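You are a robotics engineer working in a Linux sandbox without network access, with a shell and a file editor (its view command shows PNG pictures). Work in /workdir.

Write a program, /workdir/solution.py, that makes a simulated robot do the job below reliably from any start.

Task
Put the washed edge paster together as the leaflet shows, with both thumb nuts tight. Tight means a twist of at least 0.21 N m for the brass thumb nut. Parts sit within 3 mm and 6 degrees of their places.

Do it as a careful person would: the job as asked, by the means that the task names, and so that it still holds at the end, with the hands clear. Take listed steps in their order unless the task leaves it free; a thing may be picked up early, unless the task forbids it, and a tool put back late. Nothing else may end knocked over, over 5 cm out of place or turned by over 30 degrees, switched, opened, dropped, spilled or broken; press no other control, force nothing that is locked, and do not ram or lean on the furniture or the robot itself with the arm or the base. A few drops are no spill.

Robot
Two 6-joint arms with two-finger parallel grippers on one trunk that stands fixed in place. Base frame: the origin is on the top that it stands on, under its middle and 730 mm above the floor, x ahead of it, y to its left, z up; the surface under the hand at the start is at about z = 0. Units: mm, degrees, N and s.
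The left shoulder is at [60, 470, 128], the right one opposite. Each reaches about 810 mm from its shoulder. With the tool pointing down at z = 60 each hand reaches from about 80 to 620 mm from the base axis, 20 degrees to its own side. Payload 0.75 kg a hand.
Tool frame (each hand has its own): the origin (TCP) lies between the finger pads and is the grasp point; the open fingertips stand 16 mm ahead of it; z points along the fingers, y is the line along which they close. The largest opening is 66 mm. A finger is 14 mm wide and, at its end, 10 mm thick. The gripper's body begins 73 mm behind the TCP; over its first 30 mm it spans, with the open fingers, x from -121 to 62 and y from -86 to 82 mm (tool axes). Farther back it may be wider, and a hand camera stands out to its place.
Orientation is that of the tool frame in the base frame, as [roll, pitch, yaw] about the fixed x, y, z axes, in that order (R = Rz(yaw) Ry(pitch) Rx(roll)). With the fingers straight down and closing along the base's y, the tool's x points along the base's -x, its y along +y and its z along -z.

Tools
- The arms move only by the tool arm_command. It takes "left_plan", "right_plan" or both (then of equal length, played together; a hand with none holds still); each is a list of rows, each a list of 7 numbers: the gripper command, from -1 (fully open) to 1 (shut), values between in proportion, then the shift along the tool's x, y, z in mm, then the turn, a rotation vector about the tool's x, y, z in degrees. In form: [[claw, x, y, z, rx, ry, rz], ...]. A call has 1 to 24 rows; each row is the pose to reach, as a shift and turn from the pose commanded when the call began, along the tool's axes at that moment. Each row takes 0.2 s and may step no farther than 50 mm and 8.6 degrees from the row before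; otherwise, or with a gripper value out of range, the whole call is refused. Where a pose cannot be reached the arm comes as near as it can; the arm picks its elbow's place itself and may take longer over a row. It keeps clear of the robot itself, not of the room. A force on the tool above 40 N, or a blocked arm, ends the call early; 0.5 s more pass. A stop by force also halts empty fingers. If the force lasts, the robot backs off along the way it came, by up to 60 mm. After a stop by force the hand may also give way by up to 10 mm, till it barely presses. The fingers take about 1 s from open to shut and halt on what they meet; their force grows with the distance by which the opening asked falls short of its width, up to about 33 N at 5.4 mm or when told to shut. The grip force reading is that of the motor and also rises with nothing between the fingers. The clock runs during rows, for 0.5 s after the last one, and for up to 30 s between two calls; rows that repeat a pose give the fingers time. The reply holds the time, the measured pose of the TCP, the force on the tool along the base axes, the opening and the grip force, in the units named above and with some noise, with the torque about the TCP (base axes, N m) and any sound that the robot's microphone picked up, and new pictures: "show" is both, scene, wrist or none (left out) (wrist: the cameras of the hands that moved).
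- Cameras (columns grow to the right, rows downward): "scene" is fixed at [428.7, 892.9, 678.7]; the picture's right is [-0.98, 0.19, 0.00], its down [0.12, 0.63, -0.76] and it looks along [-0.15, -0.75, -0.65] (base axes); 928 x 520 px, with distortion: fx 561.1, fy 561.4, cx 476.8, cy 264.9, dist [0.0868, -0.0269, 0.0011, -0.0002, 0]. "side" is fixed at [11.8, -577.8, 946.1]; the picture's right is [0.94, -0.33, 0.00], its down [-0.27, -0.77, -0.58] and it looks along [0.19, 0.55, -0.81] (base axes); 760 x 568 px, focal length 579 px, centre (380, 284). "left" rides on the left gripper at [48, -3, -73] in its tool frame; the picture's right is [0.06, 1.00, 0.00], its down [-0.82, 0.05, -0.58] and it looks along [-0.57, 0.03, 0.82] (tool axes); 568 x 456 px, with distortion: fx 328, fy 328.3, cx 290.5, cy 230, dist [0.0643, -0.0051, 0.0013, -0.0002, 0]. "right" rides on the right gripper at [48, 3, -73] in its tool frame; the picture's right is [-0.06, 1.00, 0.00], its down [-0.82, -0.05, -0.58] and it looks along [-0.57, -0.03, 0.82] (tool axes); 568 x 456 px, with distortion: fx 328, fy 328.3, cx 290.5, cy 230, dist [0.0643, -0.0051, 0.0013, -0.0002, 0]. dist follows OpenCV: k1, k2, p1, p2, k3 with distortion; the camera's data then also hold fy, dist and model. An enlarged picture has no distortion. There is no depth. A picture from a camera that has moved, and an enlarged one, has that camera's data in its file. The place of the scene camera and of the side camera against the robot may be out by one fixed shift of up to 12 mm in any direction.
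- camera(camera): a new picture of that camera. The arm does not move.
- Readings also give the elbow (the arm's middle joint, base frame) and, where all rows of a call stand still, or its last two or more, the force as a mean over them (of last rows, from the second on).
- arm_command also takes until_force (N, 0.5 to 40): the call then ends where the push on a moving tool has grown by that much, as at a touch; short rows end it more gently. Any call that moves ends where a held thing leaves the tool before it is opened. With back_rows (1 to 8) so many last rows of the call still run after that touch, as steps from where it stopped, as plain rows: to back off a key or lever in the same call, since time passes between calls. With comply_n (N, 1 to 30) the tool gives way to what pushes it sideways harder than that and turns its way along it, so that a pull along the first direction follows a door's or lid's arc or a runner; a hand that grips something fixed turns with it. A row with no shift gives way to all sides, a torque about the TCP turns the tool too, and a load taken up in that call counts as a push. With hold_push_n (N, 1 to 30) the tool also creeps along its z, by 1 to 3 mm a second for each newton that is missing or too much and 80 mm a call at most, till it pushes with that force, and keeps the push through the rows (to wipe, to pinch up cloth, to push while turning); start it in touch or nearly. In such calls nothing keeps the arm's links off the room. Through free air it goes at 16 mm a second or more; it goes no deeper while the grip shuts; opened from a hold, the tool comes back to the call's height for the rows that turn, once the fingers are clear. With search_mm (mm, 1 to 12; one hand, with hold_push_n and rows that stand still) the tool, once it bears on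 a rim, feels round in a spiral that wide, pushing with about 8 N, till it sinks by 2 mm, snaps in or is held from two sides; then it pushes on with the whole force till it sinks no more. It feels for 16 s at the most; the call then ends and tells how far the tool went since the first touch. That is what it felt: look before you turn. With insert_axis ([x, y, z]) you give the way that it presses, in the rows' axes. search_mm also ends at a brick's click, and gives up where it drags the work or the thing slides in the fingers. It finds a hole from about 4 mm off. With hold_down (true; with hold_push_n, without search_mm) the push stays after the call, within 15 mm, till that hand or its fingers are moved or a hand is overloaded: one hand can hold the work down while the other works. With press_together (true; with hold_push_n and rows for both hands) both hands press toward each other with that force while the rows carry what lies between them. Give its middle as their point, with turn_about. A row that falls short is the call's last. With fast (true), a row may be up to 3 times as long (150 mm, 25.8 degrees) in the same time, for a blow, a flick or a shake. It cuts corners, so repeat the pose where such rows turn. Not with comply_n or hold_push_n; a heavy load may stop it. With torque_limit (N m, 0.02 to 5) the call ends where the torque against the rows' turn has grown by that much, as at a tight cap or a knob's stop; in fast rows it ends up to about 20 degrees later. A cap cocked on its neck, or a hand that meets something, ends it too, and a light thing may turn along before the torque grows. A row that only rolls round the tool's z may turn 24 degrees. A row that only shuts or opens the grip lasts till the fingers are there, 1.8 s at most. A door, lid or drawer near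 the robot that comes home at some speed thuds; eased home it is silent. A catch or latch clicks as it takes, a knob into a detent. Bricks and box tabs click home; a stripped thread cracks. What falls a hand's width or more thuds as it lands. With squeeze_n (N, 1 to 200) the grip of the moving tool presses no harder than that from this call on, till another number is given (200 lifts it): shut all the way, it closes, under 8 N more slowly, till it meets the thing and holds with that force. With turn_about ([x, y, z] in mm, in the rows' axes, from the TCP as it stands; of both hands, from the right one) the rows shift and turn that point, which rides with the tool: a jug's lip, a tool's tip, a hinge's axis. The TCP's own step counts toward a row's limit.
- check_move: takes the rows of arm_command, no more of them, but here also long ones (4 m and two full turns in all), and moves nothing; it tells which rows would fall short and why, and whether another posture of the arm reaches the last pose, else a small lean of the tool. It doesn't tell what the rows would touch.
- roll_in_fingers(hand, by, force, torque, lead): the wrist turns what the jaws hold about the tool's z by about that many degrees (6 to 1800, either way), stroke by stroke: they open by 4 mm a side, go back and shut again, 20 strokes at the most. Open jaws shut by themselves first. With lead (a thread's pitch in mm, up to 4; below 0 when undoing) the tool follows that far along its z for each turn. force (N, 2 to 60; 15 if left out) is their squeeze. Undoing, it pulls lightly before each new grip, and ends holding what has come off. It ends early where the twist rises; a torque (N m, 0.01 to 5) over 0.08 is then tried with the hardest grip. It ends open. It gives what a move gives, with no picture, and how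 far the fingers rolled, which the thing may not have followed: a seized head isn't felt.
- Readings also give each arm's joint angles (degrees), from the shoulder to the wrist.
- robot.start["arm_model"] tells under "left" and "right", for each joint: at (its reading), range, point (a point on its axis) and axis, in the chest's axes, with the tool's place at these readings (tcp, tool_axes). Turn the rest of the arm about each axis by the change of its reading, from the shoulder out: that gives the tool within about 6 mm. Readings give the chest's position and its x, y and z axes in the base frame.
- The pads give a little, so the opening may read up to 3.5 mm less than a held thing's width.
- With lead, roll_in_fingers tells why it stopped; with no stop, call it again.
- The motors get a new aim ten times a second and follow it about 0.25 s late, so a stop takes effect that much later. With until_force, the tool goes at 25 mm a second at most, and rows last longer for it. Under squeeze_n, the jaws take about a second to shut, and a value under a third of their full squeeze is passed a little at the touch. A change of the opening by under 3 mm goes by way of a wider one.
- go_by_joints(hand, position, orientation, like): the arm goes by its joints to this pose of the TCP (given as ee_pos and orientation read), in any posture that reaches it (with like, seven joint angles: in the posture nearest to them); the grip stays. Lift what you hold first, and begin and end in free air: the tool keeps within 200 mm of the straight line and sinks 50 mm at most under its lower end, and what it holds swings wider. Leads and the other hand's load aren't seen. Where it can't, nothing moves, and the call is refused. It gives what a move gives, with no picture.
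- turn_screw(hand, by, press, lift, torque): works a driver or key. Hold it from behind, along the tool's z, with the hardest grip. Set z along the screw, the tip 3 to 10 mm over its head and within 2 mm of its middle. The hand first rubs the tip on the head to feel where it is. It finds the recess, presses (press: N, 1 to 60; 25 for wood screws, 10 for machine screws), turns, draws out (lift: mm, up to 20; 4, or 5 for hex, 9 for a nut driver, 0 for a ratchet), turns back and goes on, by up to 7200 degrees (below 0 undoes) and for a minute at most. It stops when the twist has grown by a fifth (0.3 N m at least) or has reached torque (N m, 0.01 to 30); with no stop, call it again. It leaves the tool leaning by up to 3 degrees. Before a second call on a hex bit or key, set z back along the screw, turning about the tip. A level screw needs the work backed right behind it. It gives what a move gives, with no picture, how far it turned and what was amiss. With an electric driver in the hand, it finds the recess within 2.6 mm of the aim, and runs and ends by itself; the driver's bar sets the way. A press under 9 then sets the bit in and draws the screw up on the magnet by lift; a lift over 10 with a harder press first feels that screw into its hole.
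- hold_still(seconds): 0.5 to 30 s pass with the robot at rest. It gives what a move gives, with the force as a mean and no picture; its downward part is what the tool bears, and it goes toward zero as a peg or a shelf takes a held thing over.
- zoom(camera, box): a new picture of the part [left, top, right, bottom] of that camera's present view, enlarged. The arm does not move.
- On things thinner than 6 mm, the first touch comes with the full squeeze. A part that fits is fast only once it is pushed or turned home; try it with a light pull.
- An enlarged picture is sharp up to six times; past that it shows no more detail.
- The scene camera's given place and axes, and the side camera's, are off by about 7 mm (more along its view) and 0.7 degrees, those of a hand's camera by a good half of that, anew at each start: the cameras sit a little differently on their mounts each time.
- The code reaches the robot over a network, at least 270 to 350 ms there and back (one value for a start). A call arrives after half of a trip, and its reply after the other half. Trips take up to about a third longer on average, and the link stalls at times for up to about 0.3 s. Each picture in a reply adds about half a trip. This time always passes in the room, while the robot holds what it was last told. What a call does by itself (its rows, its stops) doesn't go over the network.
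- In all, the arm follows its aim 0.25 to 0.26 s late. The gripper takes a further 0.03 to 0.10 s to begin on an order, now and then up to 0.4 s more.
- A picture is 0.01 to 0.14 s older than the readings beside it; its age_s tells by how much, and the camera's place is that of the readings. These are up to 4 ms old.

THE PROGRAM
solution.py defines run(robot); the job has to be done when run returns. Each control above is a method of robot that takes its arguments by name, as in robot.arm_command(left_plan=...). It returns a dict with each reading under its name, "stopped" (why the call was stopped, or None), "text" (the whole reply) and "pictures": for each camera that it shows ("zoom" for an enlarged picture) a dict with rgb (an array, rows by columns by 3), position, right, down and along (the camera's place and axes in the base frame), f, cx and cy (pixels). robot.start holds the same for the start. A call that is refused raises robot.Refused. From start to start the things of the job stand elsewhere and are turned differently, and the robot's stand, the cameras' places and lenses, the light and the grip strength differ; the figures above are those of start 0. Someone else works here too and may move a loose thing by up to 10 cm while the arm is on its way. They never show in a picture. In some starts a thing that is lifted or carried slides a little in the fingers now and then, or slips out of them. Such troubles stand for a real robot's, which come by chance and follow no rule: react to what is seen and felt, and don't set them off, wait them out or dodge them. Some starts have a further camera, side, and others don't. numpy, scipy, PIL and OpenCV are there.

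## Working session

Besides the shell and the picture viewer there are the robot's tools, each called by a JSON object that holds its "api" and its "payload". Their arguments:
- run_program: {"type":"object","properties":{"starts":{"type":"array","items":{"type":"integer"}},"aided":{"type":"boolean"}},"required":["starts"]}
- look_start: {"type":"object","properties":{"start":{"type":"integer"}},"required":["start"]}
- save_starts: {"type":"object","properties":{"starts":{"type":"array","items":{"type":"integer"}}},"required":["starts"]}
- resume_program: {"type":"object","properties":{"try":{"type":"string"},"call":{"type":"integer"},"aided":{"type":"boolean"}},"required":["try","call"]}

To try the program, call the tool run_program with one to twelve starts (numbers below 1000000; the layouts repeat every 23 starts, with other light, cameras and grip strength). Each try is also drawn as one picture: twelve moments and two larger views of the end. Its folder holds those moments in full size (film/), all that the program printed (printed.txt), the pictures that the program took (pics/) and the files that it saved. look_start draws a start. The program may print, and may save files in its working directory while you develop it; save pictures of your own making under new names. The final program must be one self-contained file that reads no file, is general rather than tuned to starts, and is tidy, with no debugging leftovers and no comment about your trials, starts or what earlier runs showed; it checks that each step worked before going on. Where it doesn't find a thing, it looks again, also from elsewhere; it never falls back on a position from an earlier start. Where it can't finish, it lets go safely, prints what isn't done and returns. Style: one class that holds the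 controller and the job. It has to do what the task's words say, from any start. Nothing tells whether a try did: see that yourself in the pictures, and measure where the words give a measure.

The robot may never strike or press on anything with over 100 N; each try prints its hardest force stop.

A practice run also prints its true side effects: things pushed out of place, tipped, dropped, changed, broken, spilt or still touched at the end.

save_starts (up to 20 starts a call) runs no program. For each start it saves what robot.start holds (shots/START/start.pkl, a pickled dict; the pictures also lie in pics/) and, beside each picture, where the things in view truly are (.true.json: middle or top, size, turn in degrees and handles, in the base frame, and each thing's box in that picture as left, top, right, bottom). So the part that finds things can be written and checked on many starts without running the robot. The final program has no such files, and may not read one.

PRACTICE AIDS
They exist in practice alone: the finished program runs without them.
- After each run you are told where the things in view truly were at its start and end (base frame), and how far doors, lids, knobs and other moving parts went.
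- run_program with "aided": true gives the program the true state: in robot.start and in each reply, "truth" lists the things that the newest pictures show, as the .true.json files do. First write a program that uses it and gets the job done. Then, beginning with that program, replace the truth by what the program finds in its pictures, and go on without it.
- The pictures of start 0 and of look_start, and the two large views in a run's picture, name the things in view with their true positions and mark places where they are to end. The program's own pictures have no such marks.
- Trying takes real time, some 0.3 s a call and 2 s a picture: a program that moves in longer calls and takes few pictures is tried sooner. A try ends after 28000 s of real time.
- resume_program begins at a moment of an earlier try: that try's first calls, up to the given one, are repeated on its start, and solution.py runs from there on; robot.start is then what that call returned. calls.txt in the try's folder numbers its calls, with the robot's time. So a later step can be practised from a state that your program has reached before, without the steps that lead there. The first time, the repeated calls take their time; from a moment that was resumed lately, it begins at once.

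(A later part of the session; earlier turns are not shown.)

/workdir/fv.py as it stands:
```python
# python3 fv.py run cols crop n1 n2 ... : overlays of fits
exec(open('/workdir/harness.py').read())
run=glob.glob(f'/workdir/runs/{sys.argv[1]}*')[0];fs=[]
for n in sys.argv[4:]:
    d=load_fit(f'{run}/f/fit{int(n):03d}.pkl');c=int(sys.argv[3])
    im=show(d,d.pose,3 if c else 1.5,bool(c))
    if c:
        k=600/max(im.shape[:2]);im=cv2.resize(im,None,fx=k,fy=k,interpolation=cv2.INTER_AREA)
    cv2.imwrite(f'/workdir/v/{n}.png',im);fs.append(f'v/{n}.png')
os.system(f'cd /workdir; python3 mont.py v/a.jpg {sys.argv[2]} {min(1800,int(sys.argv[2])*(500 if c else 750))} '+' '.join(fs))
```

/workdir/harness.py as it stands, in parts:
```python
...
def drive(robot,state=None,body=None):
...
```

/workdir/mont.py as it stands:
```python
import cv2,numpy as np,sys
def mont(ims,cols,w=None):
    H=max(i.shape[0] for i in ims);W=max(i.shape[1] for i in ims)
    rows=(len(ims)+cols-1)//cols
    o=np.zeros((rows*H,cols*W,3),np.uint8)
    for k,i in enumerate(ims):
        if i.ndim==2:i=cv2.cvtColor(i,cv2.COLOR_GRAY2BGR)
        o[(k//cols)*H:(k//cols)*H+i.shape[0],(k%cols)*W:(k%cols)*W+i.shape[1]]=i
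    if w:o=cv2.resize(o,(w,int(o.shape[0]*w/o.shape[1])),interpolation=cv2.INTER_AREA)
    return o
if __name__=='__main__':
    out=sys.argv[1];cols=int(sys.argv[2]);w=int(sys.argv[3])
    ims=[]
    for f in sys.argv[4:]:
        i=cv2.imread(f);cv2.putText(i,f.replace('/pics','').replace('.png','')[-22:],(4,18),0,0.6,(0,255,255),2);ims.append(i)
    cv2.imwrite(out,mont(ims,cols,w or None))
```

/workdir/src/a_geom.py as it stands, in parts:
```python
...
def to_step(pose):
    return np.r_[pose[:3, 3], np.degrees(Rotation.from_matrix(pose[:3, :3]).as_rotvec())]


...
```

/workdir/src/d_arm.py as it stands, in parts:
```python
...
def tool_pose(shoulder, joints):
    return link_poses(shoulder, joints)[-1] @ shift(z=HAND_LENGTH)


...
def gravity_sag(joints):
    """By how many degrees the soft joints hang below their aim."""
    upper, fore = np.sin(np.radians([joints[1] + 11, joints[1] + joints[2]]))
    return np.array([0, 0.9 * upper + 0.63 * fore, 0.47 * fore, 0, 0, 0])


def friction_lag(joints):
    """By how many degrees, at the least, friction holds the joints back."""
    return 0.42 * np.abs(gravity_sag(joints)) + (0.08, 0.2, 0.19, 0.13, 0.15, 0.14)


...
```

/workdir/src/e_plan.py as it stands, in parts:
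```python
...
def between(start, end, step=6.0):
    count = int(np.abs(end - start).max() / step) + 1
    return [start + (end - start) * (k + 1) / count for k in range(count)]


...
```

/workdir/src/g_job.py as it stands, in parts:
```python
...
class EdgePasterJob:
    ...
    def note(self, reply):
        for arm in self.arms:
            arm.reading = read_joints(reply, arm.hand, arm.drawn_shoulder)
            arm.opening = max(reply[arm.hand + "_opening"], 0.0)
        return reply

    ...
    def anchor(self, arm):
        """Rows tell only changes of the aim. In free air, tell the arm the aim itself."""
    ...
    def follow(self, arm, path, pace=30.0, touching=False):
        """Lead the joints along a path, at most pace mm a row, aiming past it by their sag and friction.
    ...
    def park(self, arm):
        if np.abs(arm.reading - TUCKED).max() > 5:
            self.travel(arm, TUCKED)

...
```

```bash
cd /workdir; sed -n 150,430p runs/025_start47/log.txt | cut -c1-130 | grep -v "^    z \|frame: 0.[6-9]\|^    ease"
```

```text
[97][98]  held blue bearing: 0.81 of 400 [ 0.2 -0.1 -0.3 -0.3  0.1  0. ] 25.3
== call 242 t=509.1 blue bearing
[103][104]  seated blue bearing: 0.83 of 400 [ 0.5  0.5  0.5  1.2 -0.1 -0. ]
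== call 245 t=513.2 blue bearing
== call 245 t=513.2 rubber roller
rubber roller: right hand, cost 0.5, to the frame
[105]  rubber roller: 0.82 of 400 [-0.1 -0.1  1.4 -0.   0.3 -0. ]
  at the part [ 0.9 -0.1  0.1  0.1  0.2 -0.3]
  closed to 29.4 on 30
[106][107]  held rubber roller: 0.88 of 362 [-0.8 -0.1  1.1 -0.   0.1  0.2] 29.4
[108][109]  held rubber roller: 0.87 of 362 [-0.1 -0.   0.   0.  -0.1 -0. ] 29.4
[112][113]  held rubber roller: 0.89 of 361 [ 0.1  0.1 -0.2  0.1  0.1  0. ] 29.4
== call 270 t=561.0 rubber roller
[118][119]  seated rubber roller: 0.86 of 391 [ 1.3 -0.6  0.5 -0.3  0.4  0.2]
== call 273 t=563.9 rubber roller
== call 273 t=563.9 keeper plate
keeper plate: right hand, cost 1.2, to the frame
[120]  keeper plate: 0.89 of 364 [ 0.7 -0.2 -0.4  0.4  0.   0.4]
  at the part [ 0.6  1.1 -0.4 -0.1  0.4 -0.2]
  closed to 21.0 on 22
[121][122]  held keeper plate: 0.78 of 333 [-0.7 -0.3 -0.3 -0.1  1.   0.2] 21.0
[123][124]  held keeper plate: 0.85 of 333 [ 0.6  0.2 -0.   0.1 -1.2  0.4] 21.0
== call 293 t=599.9 keeper plate
[129][130]  seated keeper plate: 0.86 of 364 [ 0.6 -0.8  0.4 -1.8 -0.5  0.4]
== call 296 t=602.9 keeper plate
keeper plate: right hand, cost 2.3, to the frame
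[131]  keeper plate: 0.99 of 366 [ 0.2  0.   0.4 -0.1 -0.   0.2]
  at the part [ 1.   1.2  0.8 -0.3  0.2  0.1]
  closed to 20.9 on 22
[132][133]  held keeper plate: 0.84 of 364 [-0.  -0.2  0.4 -0.1 -1.2  0.3] 20.9
[134][135]  held keeper plate: 0.90 of 365 [ 0.1 -0.   0.1 -0.1  0.1  0.1] 20.9
== call 318 t=639.5 keeper plate
[140][141]  seated keeper plate: 0.95 of 329 [-0.1 -1.3  1.1 -0.7 -0.1  0.2]
== call 321 t=643.0 keeper plate
== call 321 t=643.0 thumb nut
thumb nut: right hand, cost 0.2, to the frame
[142]  thumb nut: 0.78 of 318 [-0.6 -0.3 -1.3 -0.2  0.   0.1]
  at the part [ 0.5 -0.1  1.4 -0.   0.3  0.1]
  closed to 26.6 on 27.5
[143][144]  held thumb nut: 0.79 of 287 [-0.7 -0.2  0.1  0.  -0.9  0.1] 26.6
[145][146]  held thumb nut: 0.79 of 288 [-0.2 -0.  -0.  -0.2  0.6  0. ] 26.6
    circled 2.5 [ 0.1  4.2 11.5  1.7 -0.2 -0.3]
    circled 4.5 [ 0.2  4.4 12.6  1.7 -0.2  0. ]
[149][150]  held thumb nut: 0.81 of 287 [ 0.   0.  -0.1 -0.1 -0.2  0. ] 26.6
== call 353 t=703.1 thumb nut
[155][156]  seated thumb nut: 0.74 of 318 [ 0.8 -0.2 -0.7 -0.1 -2.5  0.3]
== call 356 t=705.6 thumb nut
    at the nut [ 0.7  0.9 21.7]
    at the nut [ 0.5 -1.4  5.3]
    at the nut [-0.3  0.8  4.2]
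    at the nut [-0.1  0.   0.3]
    at the nut [-0.1  0.   0.3]
    wrist 160 twist 0.06 foot 112.2
    at the nut [0.1 0.4 0.1]
    at the nut [0.1 0.4 0.1]
    wrist 159 twist 0.03 foot 110.9
    at the nut [0.3 0.7 0.9]
    at the nut [0.3 0.7 0.9]
    wrist 159 twist 0.06 foot 109.5
    at the nut [-0.1  1.6  1.5]
    at the nut [-0.4  0.8  1. ]
    wrist 159 twist 0.04 foot 108.2
    at the nut [ 0.2 -1.1  0.2]
    at the nut [-0.4 -0.4  0.3]
    wrist 32 twist 0.06 foot 106.9
    wrist 160 twist 0.03 foot 106.9
    at the nut [-0.1 -0.1  1.1]
    at the nut [-0.1 -0.1  1.1]
    wrist 32 twist 0.03 foot 105.5
    wrist 159 twist 0.02 foot 105.5
    at the nut [-0.1  0.5  1.1]
    at the nut [-0.1  0.5  1.1]
    wrist 32 twist 0.05 foot 105.0
   SAID 401 stopped in row 10 (right hand): the torque grew by the amount asked; the commanded pose is now the measured one
     stopped in row 10 (right hand): the torque grew by the amount asked; the commanded pose is now the measured one
    wrist 97 twist -0.22 foot 105.0
    twists [0.16 0.16 0.14 0.08 0.06 0.21 0.24 0.31 0.29]
[161][162]  seated thumb nut: 0.70 of 318 [ 0.  -0.1 -1.3  0.2 -0.2 -0. ]
== call 417 t=834.2 thumb nut
thumb nut: right hand, cost 0.5, to the frame
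[163]  thumb nut: 0.88 of 325 [-0.5  0.1 -0.4  0.3 -0.1  0.3]
  at the part [-0.4 -0.2  1.3  0.1 -0.2  0.1]
  closed to 27.2 on 27.5
[164][165]  held thumb nut: 0.87 of 247 [-1.4 -0.2  0.3 -0.  -0.4  0. ] 27.2
[166][167]  held thumb nut: 0.84 of 262 [ 0.2 -0.   0.3  0.2 -0.2 -0. ] 26.9
== call 440 t=871.5 thumb nut
[172][173]  seated thumb nut: 0.82 of 325 [-0.4  1.3 -1.   1.9  0.6  0.2]
== call 443 t=874.4 thumb nut
    at the nut [ 0.6  1.6 17.2]
    at the nut [-0.3 -0.2  7.8]
    at the nut [-0.7  0.3  1.5]
    at the nut [-0.4  0.1  2.5]
    at the nut [ 0.1 -0.6 -0.4]
    wrist 159 twist 0.06 foot 112.4
    at the nut [ 0.2 -0.   1.1]
    at the nut [ 0.2 -0.   1.1]
    wrist 159 twist 0.05 foot 111.0
    at the nut [0.2 0.5 2.7]
    at the nut [-0.3 -0.4 -0.4]
    wrist 159 twist 0.01 foot 109.7
    at the nut [ 0.1 -0.6 -1.5]
    at the nut [-0.7  0.2  0.9]
    wrist 160 twist 0.03 foot 108.4
    at the nut [ 0.1 -0.5  2.4]
    at the nut [0.8 0.1 0.8]
    wrist 32 twist 0.01 foot 107.0
    wrist 160 twist 0.07 foot 107.0
    at the nut [ 0.5 -0.1  1. ]
    at the nut [ 0.5 -0.1  1. ]
    wrist 31 twist 0.03 foot 105.7
    wrist 159 twist 0.06 foot 105.7
    at the nut [0.3 1.3 1.8]
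    at the nut [-0.9 -0.7 -2. ]
    wrist 31 twist 0.05 foot 105.0
   SAID 491 stopped in row 11 (right hand): the torque grew by the amount asked; the commanded pose is now the measured one
     stopped in row 11 (right hand): the torque grew by the amount asked; the commanded pose is now the measured one
    wrist 102 twist -0.22 foot 105.0
    twists [0.17 0.22 0.2  0.17 0.1  0.04 0.06 0.16 0.29 0.32 0.34]
[178][179]  seated thumb nut: 0.75 of 318 [ 0.4  0.  -0.9  0.1  0.1  0. ]
== call 508 t=1005.2 thumb nut
== call 508 t=1005.2 feed table
feed table: left hand, cost 0.1, to the frame
[180]  feed table: 0.84 of 400 [-0.2 -0.4  1.   0.1  0.  -0.3]
  at the part [-1.1 -0.2  0.4 -0.3  0.1 -0.4]
  closed to 7.6 on 8
[181][182]  held feed table: 0.83 of 400 [-1.1  0.1  0.2  0.1 -0.   0.1] 7.6
[183][184]  held feed table: 0.88 of 400 [-0.1  0.   0.1  0.   0.2 -0.2] 7.6
[187][188]  held feed table: 0.89 of 400 [ 0.1 -0.  -0.4 -0.1 -0.1 -0. ] 7.6
== call 533 t=1053.0 feed table
[193][194]  seated feed table: 0.86 of 400 [ 0.3 -0.7  1.1  0.2 -0.1  0.2]
== call 536 t=1057.3 feed table
== call 536 t=1057.3 wiper
wiper: left hand, cost 1.2, to the frame
[195]  wiper: 0.95 of 391 [ 1.3  0.5  0.1  0.1  0.  -0. ]
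  at the part [ 0.1  1.1 -0.7  0.  -0.1  0. ]
  closed to 9.2 on 10
[196][197]  held wiper: 0.90 of 267 [-2.   0.1 -0.5 -0.3  0.4  0. ] 9.2
[198][199]  held wiper: 0.89 of 292 [-0.4  0.   0.1  0.2  0.4 -0.1] 9.2
[202][203]  held wiper: 0.79 of 312 [-0.2  0.  -0.2 -0.1  0.2  0.1] 9.2
    circled 2.5 [-0.2 -3.3 11.5 -1.1 -0.8 -0.5]
    circled 4.5 [-0.6 -2.7 12.  -1.1 -0.8 -0.8]
[206][207]  held wiper: 0.74 of 291 [ 0.5 -0.2 -0.2  0.   0.9  0.2] 9.2
    circled 2.5 [ 0.2 -2.9 11.7 -1.2 -0.2 -0.4]
    circled 4.5 [ 0.2 -3.3 12.4 -1.4 -0.3 -1. ]
[210][211]  held wiper: 0.69 of 322 [-0.3  0.2 -0.2 -0.1  1.1 -0.1] 9.2
    circled 2.5 [-4.9 -2.3  7.2 -0.3 -0.1 -0.3]
    circled 2.5 [-5.9 -2.6 11.8 -0.8 -0.2 -0.2]
    circled 4.5 [-5.6 -2.9 12.7 -1.1 -0.3 -0.3]
Trouble: the wiper does not go in.
   SAID 610 heard: thud stopped in row 9 (left hand): the held thing left the tool; the commanded pose is now the measured one
Trouble: the left hand was stopped: stopped in row 9 (left hand): the held thing left the tool; the commanded pose is now the meas
Trouble: the frame was not found again.
Trouble: the frame was not found again.
Trouble: the frame was not found again.
Trouble: the frame was not found again.
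Trouble: the frame was not found again.
Trouble: the frame was not found again.
Trouble: the frame was not found again.
Trouble: the frame was not found again.
Trouble: the frame was not found again.
Trouble: the frame was not found again.
Trouble: the frame was not found again.
Trouble: the frame was not found again.
Trouble: the frame was not found again.
Trouble: the frame was not found again.
Trouble: the frame was not found again.
Trouble: the frame was not found again.
Trouble: the frame was not found again.
Not done: wiper
```

```bash
cd /workdir; python3 - <<'EOF'
import pickle,numpy as np
np.set_printoptions(precision=1,suppress=True,linewidth=160)
for e in pickle.load(open('runs/025_start51/f/jlog.pkl','rb')):print(e[0],e[1],'->',e[5])
EOF
awk '{print}' runs/025_start51/calls.txt | head -14 | cut -c1-200; grep -n "wiper: left" -A75 runs/025_start47/log.txt | cut -c1-120 | grep -v "held\|frame:" | head -60; python3 fv.py 025_start47 3 0 202 204 206 210
```

```text
right [37.9 -4.1 86.9 -0.2 98.  37.6] -> [  0.3 -20.1 100.   -0.2  90.1   0.1]
left [-62.9  43.7  12.2   0.2 124.6 -62.5] -> [ -60.4   44.2    4.7  -17.   126.8 -113.3]
left [ -57.5   45.4    7.9  -20.7  125.4 -128.4] -> [ -59.1   43.4    4.7  -21.4  118.1 -125. ]
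left [ -48.5   42.6    7.6  -21.   124.  -111. ] -> [ -0.4 -20.5  99.4   0.3  89.8   0.2]
1 1.1 s go_by_joints
2 4.0 s arm_command
3 5.0 s go_by_joints
4 8.3 s arm_command
5 8.7 s camera
6 11.8 s arm_command
7 13.2 s go_by_joints
8 15.5 s arm_command
9 15.8 s camera
10 19.2 s arm_command
11 20.4 s go_by_joints
12 22.6 s arm_command
13 23.9 s go_by_joints
14 28.4 s arm_command
364:wiper: left hand, cost 1.2, to the frame
365-[195]  wiper: 0.95 of 391 [ 1.3  0.5  0.1  0.1  0.  -0. ]
366-  at the part [ 0.1  1.1 -0.7  0.  -0.1  0. ]
367-  closed to 9.2 on 10
368-    z 21.8 miss [-0.1  0.1 -1.2  0.3  0.2 -0.1]
372-    z 49.7 miss [-0.6 -0.4 -0.5  0.  -0.1  0.1]
373-    z 37.7 miss [ 0.1 -1.8  4.9 -0.4 -0.1  0.2]
376-    z 32.0 miss [-0.3  1.2 -4.8  0.1  0.1 -0.2]
377-    ease 3.5 miss [ 0.3 -0.7 -0.4 -0.   0.2 -0. ]
378-    ease 2.5 miss [-0.1  1.  -1.4  0.2  0.3  0.3]
379-    ease 2.0 miss [-0.1  1.  -1.   0.   0.2  0.1]
380-    z 19.0 miss [-0.2 -2.   6.7 -0.3 -0.5  0.3]
381-    z 15.0 miss [-0.9 -2.8  9.8 -0.6 -0.6  0.2]
382-    circled 2.5 [-0.2 -3.3 11.5 -1.1 -0.8 -0.5]
383-    circled 4.5 [-0.6 -2.7 12.  -1.1 -0.8 -0.8]
384-    z 48.0 miss [-0.2 -0.1  0.2 -0.1 -0.3  0. ]
385-    z 38.0 miss [-1.7  0.4 -1.5  0.2  0.5  0. ]
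388-    z 31.5 miss [ 1.1  0.2  1.1  0.2 -0.4 -0.1]
389-    ease 3.5 miss [-0.4 -0.4 -0.4  0.   0.1 -0.1]
390-    z 18.5 miss [-0.1 -2.4  6.1 -0.5 -0.  -0.1]
391-    z 14.5 miss [-0.1 -2.6 10.1 -0.7 -0.1 -0.2]
392-    circled 2.5 [ 0.2 -2.9 11.7 -1.2 -0.2 -0.4]
393-    circled 4.5 [ 0.2 -3.3 12.4 -1.4 -0.3 -1. ]
394-    z 47.5 miss [-0.3  0.5 -3.3  0.   0.1 -0.2]
395-    z 37.5 miss [ 0.2 -1.4  3.4 -0.3 -0.   0.1]
398-    z 31.7 miss [ 0.4  0.4  1.4  0.2 -0.3 -0.1]
399-    ease 3.5 miss [-0.1 -1.1 -0.3 -0.2  0.1  0. ]
400-    ease 2.5 miss [-0.4  0.3 -2.   0.2  0.2  0. ]
401-    z 18.7 miss [-1.8 -1.2  4.9 -0.3 -0.1  0.2]
402-    z 14.7 miss [-3.2 -1.7  7.4 -0.3 -0.1  0. ]
403-    circled 2.5 [-4.9 -2.3  7.2 -0.3 -0.1 -0.3]
404-    z 12.2 miss [-4.9 -2.3  7.7 -0.3 -0.1 -0.3]
405-    z 8.2 miss [-4.9 -2.6 11.2 -0.7 -0.3 -0.3]
406-    circled 2.5 [-5.9 -2.6 11.8 -0.8 -0.2 -0.2]
407-    circled 4.5 [-5.6 -2.9 12.7 -1.1 -0.3 -0.3]
408-    z 47.6 miss [-0.7 -1.1  0.6 -0.1 -0.2 -0.2]
409-Trouble: the wiper does not go in.
412-Trouble: the frame was not found again.
413-Trouble: the frame was not found again.
414-Trouble: the frame was not found again.
415-Trouble: the frame was not found again.
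416-Trouble: the frame was not found again.
417-Trouble: the frame was not found again.
418-Trouble: the frame was not found again.
419-Trouble: the frame was not found again.
420-Trouble: the frame was not found again.
421-Trouble: the frame was not found again.
422-Trouble: the frame was not found again.
423-Trouble: the frame was not found again.
424-Trouble: the frame was not found again.
425-Trouble: the frame was not found again.
426-Trouble: the frame was not found again.
427-Trouble: the frame was not found again.
428-Trouble: the frame was not found again.
429-Not done: wiper
```

View /workdir/v/a.jpg

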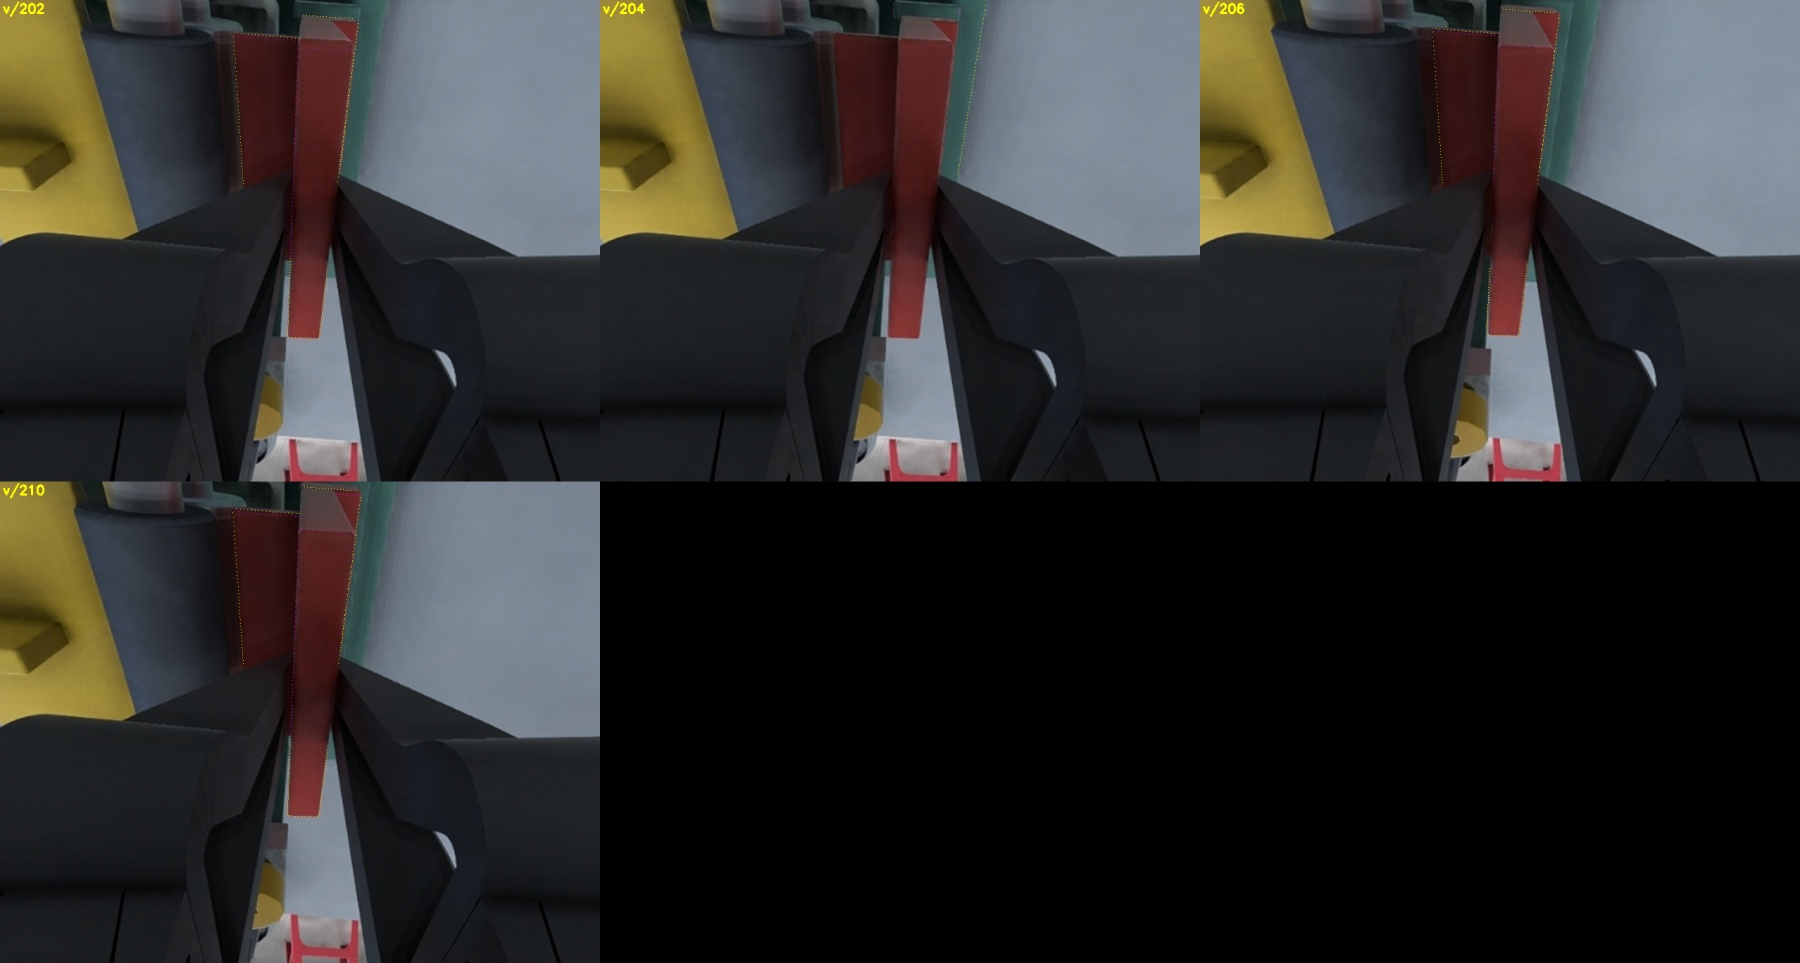

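```bash
cd /workdir; cat > t24.py <<'EOF'
exec(open('/workdir/harness.py').read())
np.set_printoptions(precision=2,suppress=True,linewidth=200,floatmode='fixed',sign=' ')
L=pickle.load(open('runs/025_start47/f/jlog.pkl','rb'))
for i,e in enumerate(L):
    hand,r0,a0,l0,intent,r1,a1,l1,load=e
    if load=='wiper':
        print(i,'q',r1[[1,2,4]].round(0),'want',(intent-r0)[:5],'got',(r1-r0)[:5],'aim-q',(a1-r1+gravity_sag(r1))[:5])
print(friction_lag(r1),gravity_sag(r1))
EOF
python3 t24.py | head -32; grep -n "" runs/025_start47/replies.txt | grep -v truth | awk -F'[: ]' '$2>=548 && $2<=575' | cut -c1-130
```

```text
264 q [ -3.00 120.00  64.00] want [-0.10 -2.28 -2.13 -0.02  4.42] got [-0.11 -1.87 -2.35 -0.01  4.61] aim-q [-0.20 -0.86 -0.06 -0.09 -0.41]
265 q [  45.00   25.00  109.00] want [ -5.17  48.24 -96.24  -0.43  45.86] got [ -5.28  47.38 -95.60  -0.39  45.31] aim-q [-0.09  1.00 -0.70 -0.13  0.14]
266 q [ 42.00  47.00  93.00] want [  0.34  -2.72  21.70  -0.43 -16.09] got [  0.20  -2.72  21.79  -0.30 -16.20] aim-q [ 0.20  1.01 -0.04 -0.25 -0.05]
267 q [ 42.00  48.00  92.00] want [ 0.14 -0.03  2.25 -0.13 -2.20] got [ 0.11 -0.02  1.29 -0.20 -1.61] aim-q [ 0.23 -0.54  0.93 -0.18 -0.65]
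268 q [ 42.00  51.00  89.00] want [ 0.10  0.17  1.78 -0.11 -1.43] got [ 0.18  0.05  2.92 -0.21 -2.31] aim-q [ 0.16  1.11 -0.21 -0.08  0.24]
269 q [ 42.00  50.00  90.00] want [ 0.00  0.15 -0.70 -0.04  0.42] got [ 0.03  0.48 -1.23 -0.09  0.69] aim-q [ 0.13  0.79 -0.46 -0.04  0.27]
270 q [ 42.00  50.00  90.00] want [ 0.00 -0.32  0.70 -0.00 -0.45] got [ 0.04 -0.11  0.59 -0.02 -0.20] aim-q [ 0.09 -0.95  0.43 -0.02 -0.28]
271 q [ 42.00  51.00  89.00] want [ 0.00 -0.20  0.19 -0.06 -0.34] got [ 0.00 -0.29  0.54  0.00 -0.46] aim-q [ 0.09 -0.86  0.08 -0.08 -0.16]
272 q [ 42.00  51.00  88.00] want [-0.14  0.24  1.09  0.21 -1.46] got [-0.38 -0.05  0.32  0.51 -0.91] aim-q [ 0.17  0.87  1.20 -0.05 -0.83]
273 q [ 42.00  52.00  88.00] want [ 0.24  0.38  1.38 -0.30 -1.24] got [-0.11 -0.22  0.58 -0.00 -0.61] aim-q [ 0.28  1.17  1.23 -0.05 -0.91]
274 q [ 41.00  53.00  87.00] want [ 0.35  0.65  1.10 -0.29 -0.98] got [ 0.04 -0.58  1.11  0.01 -1.10] aim-q [ 0.24  0.25  0.43 -0.07 -0.16]
275 q [ 41.00  53.00  86.00] want [ 0.31  1.26  0.14 -0.31 -0.05] got [-0.01 -0.12  0.33 -0.00 -0.16] aim-q [ 0.25  0.38  0.25 -0.06 -0.17]
276 q [ 42.00  47.00  93.00] want [ 0.34  1.01 -6.39 -0.40  6.58] got [ 0.22  0.69 -5.85 -0.19  6.15] aim-q [ 0.21  1.10 -0.93 -0.43  0.46]
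277 q [ 42.00  49.00  91.00] want [ 0.12  0.31  1.41 -0.20 -1.50] got [ 0.17  0.52  1.33 -0.61 -1.28] aim-q [ 0.16  0.89 -0.08 -0.02 -0.06]
278 q [ 43.00  49.00  91.00] want [ 0.17  0.27  0.51 -0.42 -0.82] got [ 0.08  0.37  0.10 -0.01 -0.48] aim-q [ 0.26  0.79  0.33 -0.43 -0.39]
279 q [ 43.00  49.00  90.00] want [ 0.09  0.00  0.72 -0.41 -0.69] got [ 0.08  0.04  0.70 -0.51 -0.72] aim-q [ 0.27  0.75  0.35 -0.34 -0.36]
280 q [ 42.00  50.00  89.00] want [ 0.01  0.03  1.87  0.09 -1.94] got [-0.02 -0.13  0.99 -0.07 -1.39] aim-q [ 0.28  0.96  1.21 -0.27 -0.94]
281 q [ 42.00  51.00  88.00] want [ 0.03  0.25  1.49  0.16 -1.24] got [-0.01 -0.23  0.43 -0.00 -0.41] aim-q [ 0.29  1.28  1.39 -0.27 -1.23]
282 q [ 42.00  52.00  87.00] want [ 0.03  0.54  1.37  0.16 -1.19] got [ 0.07 -0.56  1.07 -0.11 -1.00] aim-q [ 0.06  0.33  0.63 -0.16 -0.59]
283 q [ 42.00  52.00  87.00] want [-0.03  1.12  0.45  0.27 -0.37] got [-0.01 -0.09  0.22 -0.01 -0.28] aim-q [ 0.08  0.42  0.56 -0.15 -0.48]
284 q [ 42.00  47.00  93.00] want [ 0.01  0.85 -6.04  0.19  6.37] got [ 0.04  0.73 -5.19  0.11  5.69] aim-q [ 0.01  0.87 -1.22  0.12  0.65]
285 q [ 42.00  47.00  92.00] want [-0.02  0.09  1.12  0.08 -1.26] got [-0.02  0.10  0.43 -0.01 -0.87] aim-q [-0.00  0.86  0.24  0.21 -0.04]
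286 q [ 43.00  48.00  92.00] want [ 0.39  0.50  0.95 -0.94 -0.71] got [ 0.28  0.55  0.57 -0.61 -0.30] aim-q [ 0.19  0.80  0.62 -0.38 -0.45]
287 q [ 43.00  48.00  91.00] want [ 0.11  0.00  0.80 -0.33 -0.85] got [ 0.14  0.11  0.61 -0.49 -0.90] aim-q [ 0.16  0.70  0.81 -0.22 -0.40]
288 q [ 43.00  49.00  91.00] want [ 0.00  0.00  0.19  0.11  0.01] got [ 0.03  0.08  0.37  0.01 -0.12] aim-q [ 0.14  0.61  0.62  0.14 -0.27]
289 q [ 43.00  50.00  89.00] want [-0.05 -0.08  1.59  0.15 -1.74] got [-0.24 -0.46  1.32  0.08 -1.40] aim-q [ 0.36  1.07  1.08  0.11 -0.74]
290 q [ 43.00  50.00  89.00] want [ 0.19  0.46  0.89  0.06 -1.04] got [-0.17 -0.01  0.30  0.01 -0.30] aim-q [ 0.53  1.16  1.40  0.09 -1.14]
291 q [ 43.00  51.00  89.00] want [ 0.36  0.51  0.92  0.05 -1.11] got [-0.19 -0.04  0.49  0.00 -0.49] aim-q [ 0.55 -0.31  1.24  0.09 -1.03]
292 q [ 43.00  51.00  89.00] want [ 0.55  0.56  0.47  0.05 -0.68] got [ 0.00  0.00  0.00  0.00  0.00] aim-q [ 0.55 -0.31  1.28  0.09 -1.08]
293 q [ 42.00  52.00  88.00] want [ 0.55  0.66  1.05  0.04 -1.36] got [-0.05 -0.49  0.98  0.08 -0.92] aim-q [ 0.61  1.83  0.88  0.00 -0.85]
294 q [ 42.00  52.00  87.00] want [ 0.60  1.21  0.38 -0.04 -0.81] got [-0.01 -0.16  0.56 -0.20 -0.46] aim-q [ 0.61  0.49  0.63  0.20 -0.75]
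295 q [ 42.00  53.00  87.00] want [ 0.61  1.40 -0.04  0.16 -0.52] got [ 0.02 -0.23  0.43  0.01 -0.46] aim-q [ 0.59  0.72  0.34  0.20 -0.46]
1000:549 arm_command t=1080.7 left pos=[266.3, -27.9, 120.0] F=[2.2, -3.4, 2.9] op=9.2 gf=24.8 stop=None 
1002:550 arm_command t=1082.0 left pos=[267.1, -28.9, 113.4] F=[4.9, -12.6, 2.0] op=9.2 gf=25.3 stop=None 
1005:552 arm_command t=1085.0 left pos=[267.0, -26.3, 97.7] F=[0.5, -0.9, 2.4] op=9.2 gf=24.9 stop=None 
1007:553 arm_command t=1086.2 left pos=[267.7, -28.1, 99.6] F=[-6.3, 13.3, -2.8] op=9.2 gf=25.5 stop=None 
1009:554 arm_command t=1087.5 left pos=[267.4, -26.7, 97.6] F=[7.0, -16.5, 1.7] op=9.2 gf=24.8 stop=None 
1011:555 arm_command t=1088.5 left pos=[267.3, -26.4, 97.5] F=[6.7, -16.2, 1.5] op=9.2 gf=25.1 stop=None 
1013:556 arm_command t=1090.9 left pos=[266.4, -29.0, 96.2] F=[1.9, -8.0, 12.6] op=9.2 gf=25.2 stop=None 
1015:557 arm_command t=1092.2 left pos=[265.5, -29.5, 95.3] F=[1.9, -5.8, 14.6] op=9.2 gf=24.8 stop=None 
1017:558 arm_command t=1097.4 left pos=[266.0, -29.9, 95.1] F=[-1.1, 1.1, 0.9] op=9.2 gf=25.1 stop=None 
1019:559 arm_command t=1098.7 left pos=[265.9, -29.3, 95.0] F=[-0.5, 0.8, 1.6] op=9.2 gf=24.9 stop=None 
1021:560 arm_command t=1104.0 left pos=[265.7, -29.8, 94.5] F=[-1.9, 3.6, 4.0] op=9.2 gf=24.8 stop=None 
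1023:561 arm_command t=1105.4 left pos=[265.5, -28.7, 94.5] F=[0.0, -1.9, 2.2] op=9.2 gf=24.8 stop=None 
1025:562 arm_command t=1106.5 left pos=[265.5, -28.2, 94.6] F=[0.3, -0.5, -1.5] op=9.2 gf=24.9 stop=None 
1027:563 arm_command t=1108.7 left pos=[266.6, -27.3, 118.8] F=[-6.2, 13.7, -4.3] op=9.2 gf=25.3 stop=None 
1029:564 arm_command t=1109.9 left pos=[266.0, -27.2, 107.0] F=[-2.7, 3.7, 0.1] op=9.2 gf=25.0 stop=None 
1032:566 arm_command t=1112.1 left pos=[267.1, -28.0, 103.0] F=[0.4, -2.0, 2.5] op=9.2 gf=25.4 stop=None 
1034:567 arm_command t=1113.2 left pos=[266.2, -28.4, 98.9] F=[0.1, 0.9, 2.6] op=9.2 gf=25.2 stop=None 
1036:568 arm_command t=1114.6 left pos=[266.4, -29.7, 95.0] F=[1.7, -7.7, 14.9] op=9.2 gf=25.0 stop=None 
1038:569 arm_command t=1115.8 left pos=[266.3, -29.7, 94.9] F=[2.3, -5.4, 16.4] op=9.2 gf=24.9 stop=None 
1040:570 arm_command t=1121.1 left pos=[266.5, -29.6, 94.7] F=[-5.3, 13.0, 0.2] op=9.2 gf=25.0 stop=None 
1042:571 arm_command t=1122.3 left pos=[266.4, -29.4, 94.6] F=[3.3, -9.4, 9.3] op=9.2 gf=25.3 stop=None 
1044:572 arm_command t=1127.6 left pos=[266.4, -30.3, 94.2] F=[-2.0, 5.6, 8.5] op=9.2 gf=25.0 stop=None 
1046:573 arm_command t=1129.0 left pos=[266.3, -29.6, 94.3] F=[3.5, -10.1, 9.0] op=9.2 gf=24.9 stop=None 
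1048:574 arm_command t=1130.0 left pos=[266.1, -29.2, 94.2] F=[-4.4, 8.1, -3.9] op=9.2 gf=25.0 stop=None 
1050:575 arm_command t=1132.3 left pos=[266.3, -27.6, 114.5] F=[-4.4, 10.9, -4.1] op=9.2 gf=24.8 stop=None 
```

```bash
cd /workdir; cat > solution.py <<'EOF'
exec(open('/workdir/harness.py').read())
np.set_printoptions(precision=2,suppress=True,linewidth=200,floatmode='fixed',sign=' ')
def body(job):
    arm=job.arms[0];job.park(job.arms[1]);job.anchor(arm)
    q0=np.array([-62,24,48,0,105,0.])
    def step(d,variant):
        A=tool_pose(arm.drawn_shoulder,arm.aim);new=arm.aim+d;s=to_step(inv(A)@tool_pose(arm.drawn_shoulder,new))
        row=[-1.0]+s.tolist();rows=[row]
        if variant=='hold':rows=[row]*4
        if variant=='twist':
            t=to_step(inv(A)@tool_pose(arm.drawn_shoulder,new+[0,0,0,0,0,2]));rows=[[-1.0]+t.tolist(),row]
        if variant=='gbj':
            T=tool_pose(arm.drawn_shoulder,new);r=job.robot.go_by_joints(hand='left',position=T[:3,3].tolist(),orientation=Rotation.from_matrix(T[:3,:3]).as_euler('xyz',degrees=True).tolist())
        else: r=job.robot.arm_command(left_plan=rows,show='none')
        job.note(r);arm.aim=new
        return (arm.aim-arm.reading+gravity_sag(arm.reading))[:5]
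    for name,d in (('shoulder',[0,.3,0,0,0,0]),('both',[0,.2,.7,0,-.9,0]),('wrist',[0,0,0,.15,.15,0])):
      for variant in ('plain','hold','twist','gbj'):
        if name=='wrist' and variant=='hold':continue
        job.follow(arm,between(arm.reading,q0-[0,4,-0,0,-0,0]-np.array([0,0,4,0,-8,0])));job.follow(arm,between(arm.reading,q0))
        E=np.array([step(np.array(d),variant) for k in range(12)])
        print(name,variant)
        for j in ((1,2,4) if name!='wrist' else (1,2,3,4)):print('  ',j,E[:,j])
def run(robot): drive(robot,body=body)
EOF
```

```text
(no output)
```

{"api": "run_program", "payload": {"starts": [47], "aided": true}}

```text
start 47: the program ran to its end; ended at 205 s after 157 calls; force stops 0; side effects: none; picture: runs/026_start47/film.png
truly, at the start (base frame, mm): edge paster frame middle [258.0, 18.0, 59.0], turned -174.0 degrees; white paste trough middle [294.0, 238.0, 13.0], turned 25.0 degrees; brass bearing middle [377.0, 366.0, 12.0], turned 37.0 degrees; blue bearing middle [167.0, 364.0, 17.0], turned -93.0 degrees; keeper plate middle [425.0, -7.0, 6.0], turned 124.0 degrees; brass bearing middle [477.0, 65.0, 12.0], turned -82.0 degrees; blue bearing middle [404.0, 167.0, 17.0], turned 2.0 degrees; keeper plate middle [200.0, -279.0, 6.0], turned -2.0 degrees; steel paste roller middle [394.0, -250.0, 34.0], turned -84.0 degrees; grey rubber roller middle [188.0, -175.0, 15.0], turned 178.0 degrees; red paste wiper middle [196.0, 202.0, 38.0], turned -109.0 degrees; yellow feed table middle [426.0, 255.0, 39.0], turned 19.0 degrees; brass thumb nut middle [305.0, -253.0, 9.0], turned -25.0 degrees; brass thumb nut middle [218.0, -108.0, 9.0], turned -156.0 degrees; roller cradle middle [428.0,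 -236.0, 18.0], turned -84.0 degrees; leaflet middle [624.0, 6.0, 133.0], turned -90.0 degrees
truly, at the end (base frame, mm): edge paster frame middle [258.0, 18.0, 59.0], turned -174.0 degrees; white paste trough middle [294.0, 238.0, 13.0], turned 25.0 degrees; brass bearing middle [377.0, 366.0, 12.0], turned 37.0 degrees; blue bearing middle [167.0, 364.0, 17.0], turned -93.0 degrees; keeper plate middle [425.0, -7.0, 6.0], turned 124.0 degrees; brass bearing middle [477.0, 65.0, 12.0], turned -82.0 degrees; blue bearing middle [404.0, 167.0, 17.0], turned 2.0 degrees; keeper plate middle [200.0, -279.0, 6.0], turned -2.0 degrees; steel paste roller middle [394.0, -250.0, 34.0], turned -84.0 degrees; grey rubber roller middle [188.0, -175.0, 15.0], turned 178.0 degrees; red paste wiper middle [196.0, 202.0, 38.0], turned -109.0 degrees; yellow feed table middle [426.0, 255.0, 39.0], turned 19.0 degrees; brass thumb nut middle [305.0, -253.0, 9.0], turned -25.0 degrees; brass thumb nut middle [218.0, -108.0, 9.0], turned -156.0 degrees; roller cradle middle [428.0, -236.0, 18.0], turned -84.0 degrees; leaflet middle [624.0, 6.0, 133.0], turned -90.0 degrees
 
real 88 cpu 2 calls 157
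```

```bash
cd /workdir; cat runs/026*/log.txt | cut -c1-150
```

```text
shoulder plain
   1 [ 0.98  0.93  0.60  0.88  0.87  0.84  0.73  0.83  0.92  1.19  0.79  1.07]
   2 [ 0.29  0.28  0.01  0.02 -0.02 -0.01  0.10  0.11  0.07 -0.21 -0.18 -0.19]
   4 [-0.01 -0.05 -0.11 -0.08  0.09  0.06 -0.02 -0.10  0.06  0.19 -0.12  0.07]
shoulder hold
   1 [ 0.53  0.72  0.99  0.79  1.08  1.05  0.47  0.69  0.85  0.41  0.71  0.97]
   2 [ 0.58  0.47  0.13  0.10 -0.19 -0.21  0.24  0.31  0.12  0.34  0.31  0.20]
   4 [-0.23 -0.14 -0.01 -0.04  0.17  0.17 -0.38 -0.32  0.11 -0.41 -0.13  0.08]
shoulder twist
   1 [ 0.94  0.66  0.86  0.95  0.87  0.81  0.69  0.50  0.53  0.81  1.00  0.49]
   2 [ 0.08  0.10  0.11 -0.07 -0.03 -0.01  0.21  0.41  0.44  0.39  0.39  0.38]
   4 [ 0.08 -0.01 -0.10 -0.07 -0.14 -0.04 -0.31 -0.52 -0.40 -0.24 -0.23 -0.53]
shoulder gbj
   1 [ 0.96  0.65  0.79  0.62  0.89  0.95  0.95  0.94  0.90  0.90  0.92  0.93]
   2 [-0.14 -0.05  0.06  0.06  0.08  0.05  0.05  0.06  0.06  0.07  0.08  0.08]
   4 [ 0.26 -0.04 -0.19 -0.11 -0.07 -0.03 -0.03 -0.01 -0.04 -0.03 -0.03 -0.04]
both plain
   1 [ 1.34  1.22  0.96  1.15  1.02  1.16  1.10  1.07  1.13  1.08  1.09  1.09]
   2 [-0.42 -0.15  0.12 -0.13  0.07 -0.11 -0.03 -0.04 -0.02  0.08  0.09  0.00]
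   4 [ 0.24  0.13  0.07  0.13  0.05  0.15  0.01  0.12  0.06  0.04  0.04  0.15]
both hold
   1 [ 0.53  0.61  0.78  0.79  0.68  0.85  0.77  0.53  0.56  0.54  0.61  0.70]
   2 [ 0.77  0.89  0.61  0.38  0.63  0.41  0.42  0.69  0.77  0.91  0.62  0.71]
   4 [-0.55 -0.62 -0.54 -0.41 -0.41 -0.31 -0.32 -0.42 -0.46 -0.51 -0.44 -0.43]
both twist
   1 [ 0.89  0.68  0.64  0.76  0.65  0.85  0.76  0.76  0.78  0.85  0.80  0.81]
   2 [-0.03  0.50  0.17  0.17  0.14  0.06 -0.11  0.20 -0.19  0.35  0.08  0.02]
   4 [-0.03 -0.35 -0.05 -0.16 -0.18 -0.06  0.27 -0.13  0.28 -0.28  0.09  0.07]
both gbj
   1 [ 1.06  0.93  0.90  1.00  0.91  1.09  0.93  1.03  0.85  1.04  1.04  1.04]
   2 [-0.08  0.28  0.35  0.09  0.35  0.09  0.37  0.20  0.47  0.09  0.15  0.08]
   4 [-0.02 -0.10 -0.10 -0.07 -0.21 -0.06 -0.10 -0.07 -0.21  0.02 -0.02  0.00]
wrist plain
   1 [ 0.85  0.75  0.72  0.70  0.46  0.34  0.36  0.36  0.34  0.34  0.34  0.35]
   2 [ 0.44  0.42 -0.04 -0.06  0.16  0.39  0.36 -0.14 -0.07 -0.05 -0.04 -0.04]
   3 [ 0.03  0.11  0.25  0.20  0.25  0.20  0.15  0.20  0.14  0.10  0.15  0.30]
   4 [-0.20 -0.06  0.14  0.09 -0.18 -0.09  0.03  0.27  0.10  0.07  0.03  0.17]
wrist twist
   1 [ 0.80  0.77  0.77  0.75  0.77  0.74  0.73  0.55  0.55  0.55  0.39  0.38]
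   2 [ 0.36  0.35  0.29  0.05 -0.02 -0.01 -0.03  0.08  0.04  0.05  0.29  0.27]
   3 [-0.20 -0.06 -0.01  0.04  0.09  0.13  0.18  0.13 -0.11 -0.05 -0.00 -0.07]
   4 [-0.21 -0.06  0.13  0.26  0.43  0.51  0.28 -0.21 -0.00  0.16 -0.27 -0.04]
wrist gbj
   1 [ 0.65  0.63  0.61  0.65  0.62  0.53  0.51  0.51  0.51  0.51  0.49  0.55]
   2 [ 0.24  0.25  0.23  0.18 -0.08  0.03  0.06  0.05  0.04  0.03  0.06 -0.05]
   3 [ 0.08  0.22  0.37 -0.07  0.07  0.22  0.18  0.32  0.28  0.43  0.38 -0.08]
   4 [ 0.01  0.08  0.23  0.20  0.35 -0.14  0.05  0.19  0.34  0.08  0.20  0.37]
```

```bash
cd /workdir; cat > t24.py <<'EOF'
exec(open('/workdir/harness.py').read())
np.set_printoptions(precision=2,suppress=True,linewidth=200,floatmode='fixed',sign=' ')
for run in ('025_start47','025_start48','013_start1','014_start1','024_start33'):
  f=glob.glob(f'runs/{run}/**/jlog.pkl',recursive=True)
  if not f:continue
  L=pickle.load(open(f[0],'rb'))
  for h in('left','right'):
    E=[e for e in L if e[0]==h]
    if len(E)<20:continue
    r0,a0,l0,it,r1,a1,l1=[np.array([e[k] for e in E]) for k in range(1,8)];load=np.array([str(e[8]) for e in E])
    sag=np.array([gravity_sag(q) for q in r1]);lag=np.array([friction_lag(q) for q in r1]);res=a1+sag-r1
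    print(run,h,len(E))
    for j in range(6):
        m=(np.abs(r1-r0)[:,j]>0.5)&(np.sign(r1-r0)[:,j]==l1[:,j])&(load!='steel roller')&(np.abs(res[:,j])<2.5)
        if m.sum()<8:continue
        A=np.c_[np.ones(m.sum()),(l1*lag)[m,j]];c=np.linalg.lstsq(A,res[m,j],rcond=None)[0];r=res[m,j]-A@c
        small=m&(np.abs(it-r0).max(axis=1)<12)
        print('  ',j,m.sum(),'bias,scale',c,'abs rms',r.std().round(2),'small: abs',(res[:,j]-c[0]-c[1]*(l1*lag)[:,j])[small].std().round(2),'now',np.sqrt(((r1-it)[small,j]**2).mean()).round(2))
    for n in set(load):
        m=(load==n)&(np.abs(r1-r0)[:,1]>0.5)
        if m.sum()>3 and run.startswith('025'):print('     ',n,m.sum(),(res-l1*lag)[m].mean(axis=0)[1:3],end=';')
    print()
EOF
python3 t24.py 2>&1 | grep -v Warn
```

```text
025_start47 left 385
   0 125 bias,scale [ 0.02  1.17] abs rms 0.16 small: abs 0.19 now 0.23
   1 186 bias,scale [-0.00  1.17] abs rms 0.21 small: abs 0.23 now 0.27
   2 222 bias,scale [ 0.06  1.34] abs rms 0.29 small: abs 0.28 now 0.35
   3 121 bias,scale [-0.14  1.95] abs rms 0.19 small: abs 0.17 now 0.33
   4 206 bias,scale [-0.11  1.60] abs rms 0.23 small: abs 0.23 now 0.31
   5 155 bias,scale [-0.01  0.69] abs rms 0.22 small: abs 0.23 now 0.32
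      None 152 [ 0.01  0.09];      blue bearing 8 [ 0.10  0.16];      brass bearing 8 [-0.17  0.11];      wiper 16 [ 0.06  0.03];      trough 5 [ 0.29 -0.06];      feed table 6 [-0.07  0.19];
025_start47 right 210
   0 71 bias,scale [ 0.09  2.97] abs rms 0.24 small: abs 0.24 now 0.11
   1 100 bias,scale [-0.09  1.21] abs rms 0.28 small: abs 0.23 now 0.27
   2 130 bias,scale [-0.02  1.16] abs rms 0.29 small: abs 0.27 now 0.31
   3 68 bias,scale [-0.12  1.40] abs rms 0.22 small: abs 0.19 now 0.31
   4 135 bias,scale [-0.01  1.27] abs rms 0.25 small: abs 0.24 now 0.29
   5 81 bias,scale [ 0.14  1.02] abs rms 0.24 small: abs 0.21 now 0.33
      keeper plate 7 [ 0.09 -0.27];      thumb nut 6 [ 0.01 -0.07];      None 89 [-0.07  0.04];
013_start1 left 49
   0 11 bias,scale [-0.42  5.50] abs rms 0.62 small: abs 0.62 now 0.13
   1 20 bias,scale [-0.53  1.16] abs rms 0.51 small: abs 0.52 now 0.38
   2 41 bias,scale [-0.33  1.24] abs rms 0.46 small: abs 0.45 now 0.44
   3 11 bias,scale [-0.22  1.85] abs rms 0.29 small: abs 0.28 now 0.27
   4 41 bias,scale [-0.11  1.49] abs rms 0.45 small: abs 0.44 now 0.38
   5 18 bias,scale [ 0.03  1.97] abs rms 0.76 small: abs 0.8 now 0.51

014_start1 left 39
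   1 18 bias,scale [-0.09  1.29] abs rms 0.19 small: abs 0.18 now 0.25
   2 26 bias,scale [-0.19  1.02] abs rms 0.36 small: abs 0.31 now 0.39
   4 30 bias,scale [-0.11  0.81] abs rms 0.25 small: abs 0.25 now 0.26
   5 9 bias,scale [-0.08  0.76] abs rms 0.25 small: abs 0.23 now 0.31

014_start1 right 93
   0 11 bias,scale [ 0.02  1.12] abs rms 0.14 small: abs 0.07 now 0.28
   1 41 bias,scale [ 0.05  1.13] abs rms 0.35 small: abs 0.31 now 0.4
   2 62 bias,scale [-0.34  1.25] abs rms 0.49 small: abs 0.48 now 0.58
   3 15 bias,scale [ 0.05  0.84] abs rms 0.16 small: abs 0.13 now 0.22
   4 64 bias,scale [ 0.03  1.30] abs rms 0.33 small: abs 0.33 now 0.42
   5 22 bias,scale [-0.09  1.06] abs rms 0.21 small: abs 0.19 now 0.35
```

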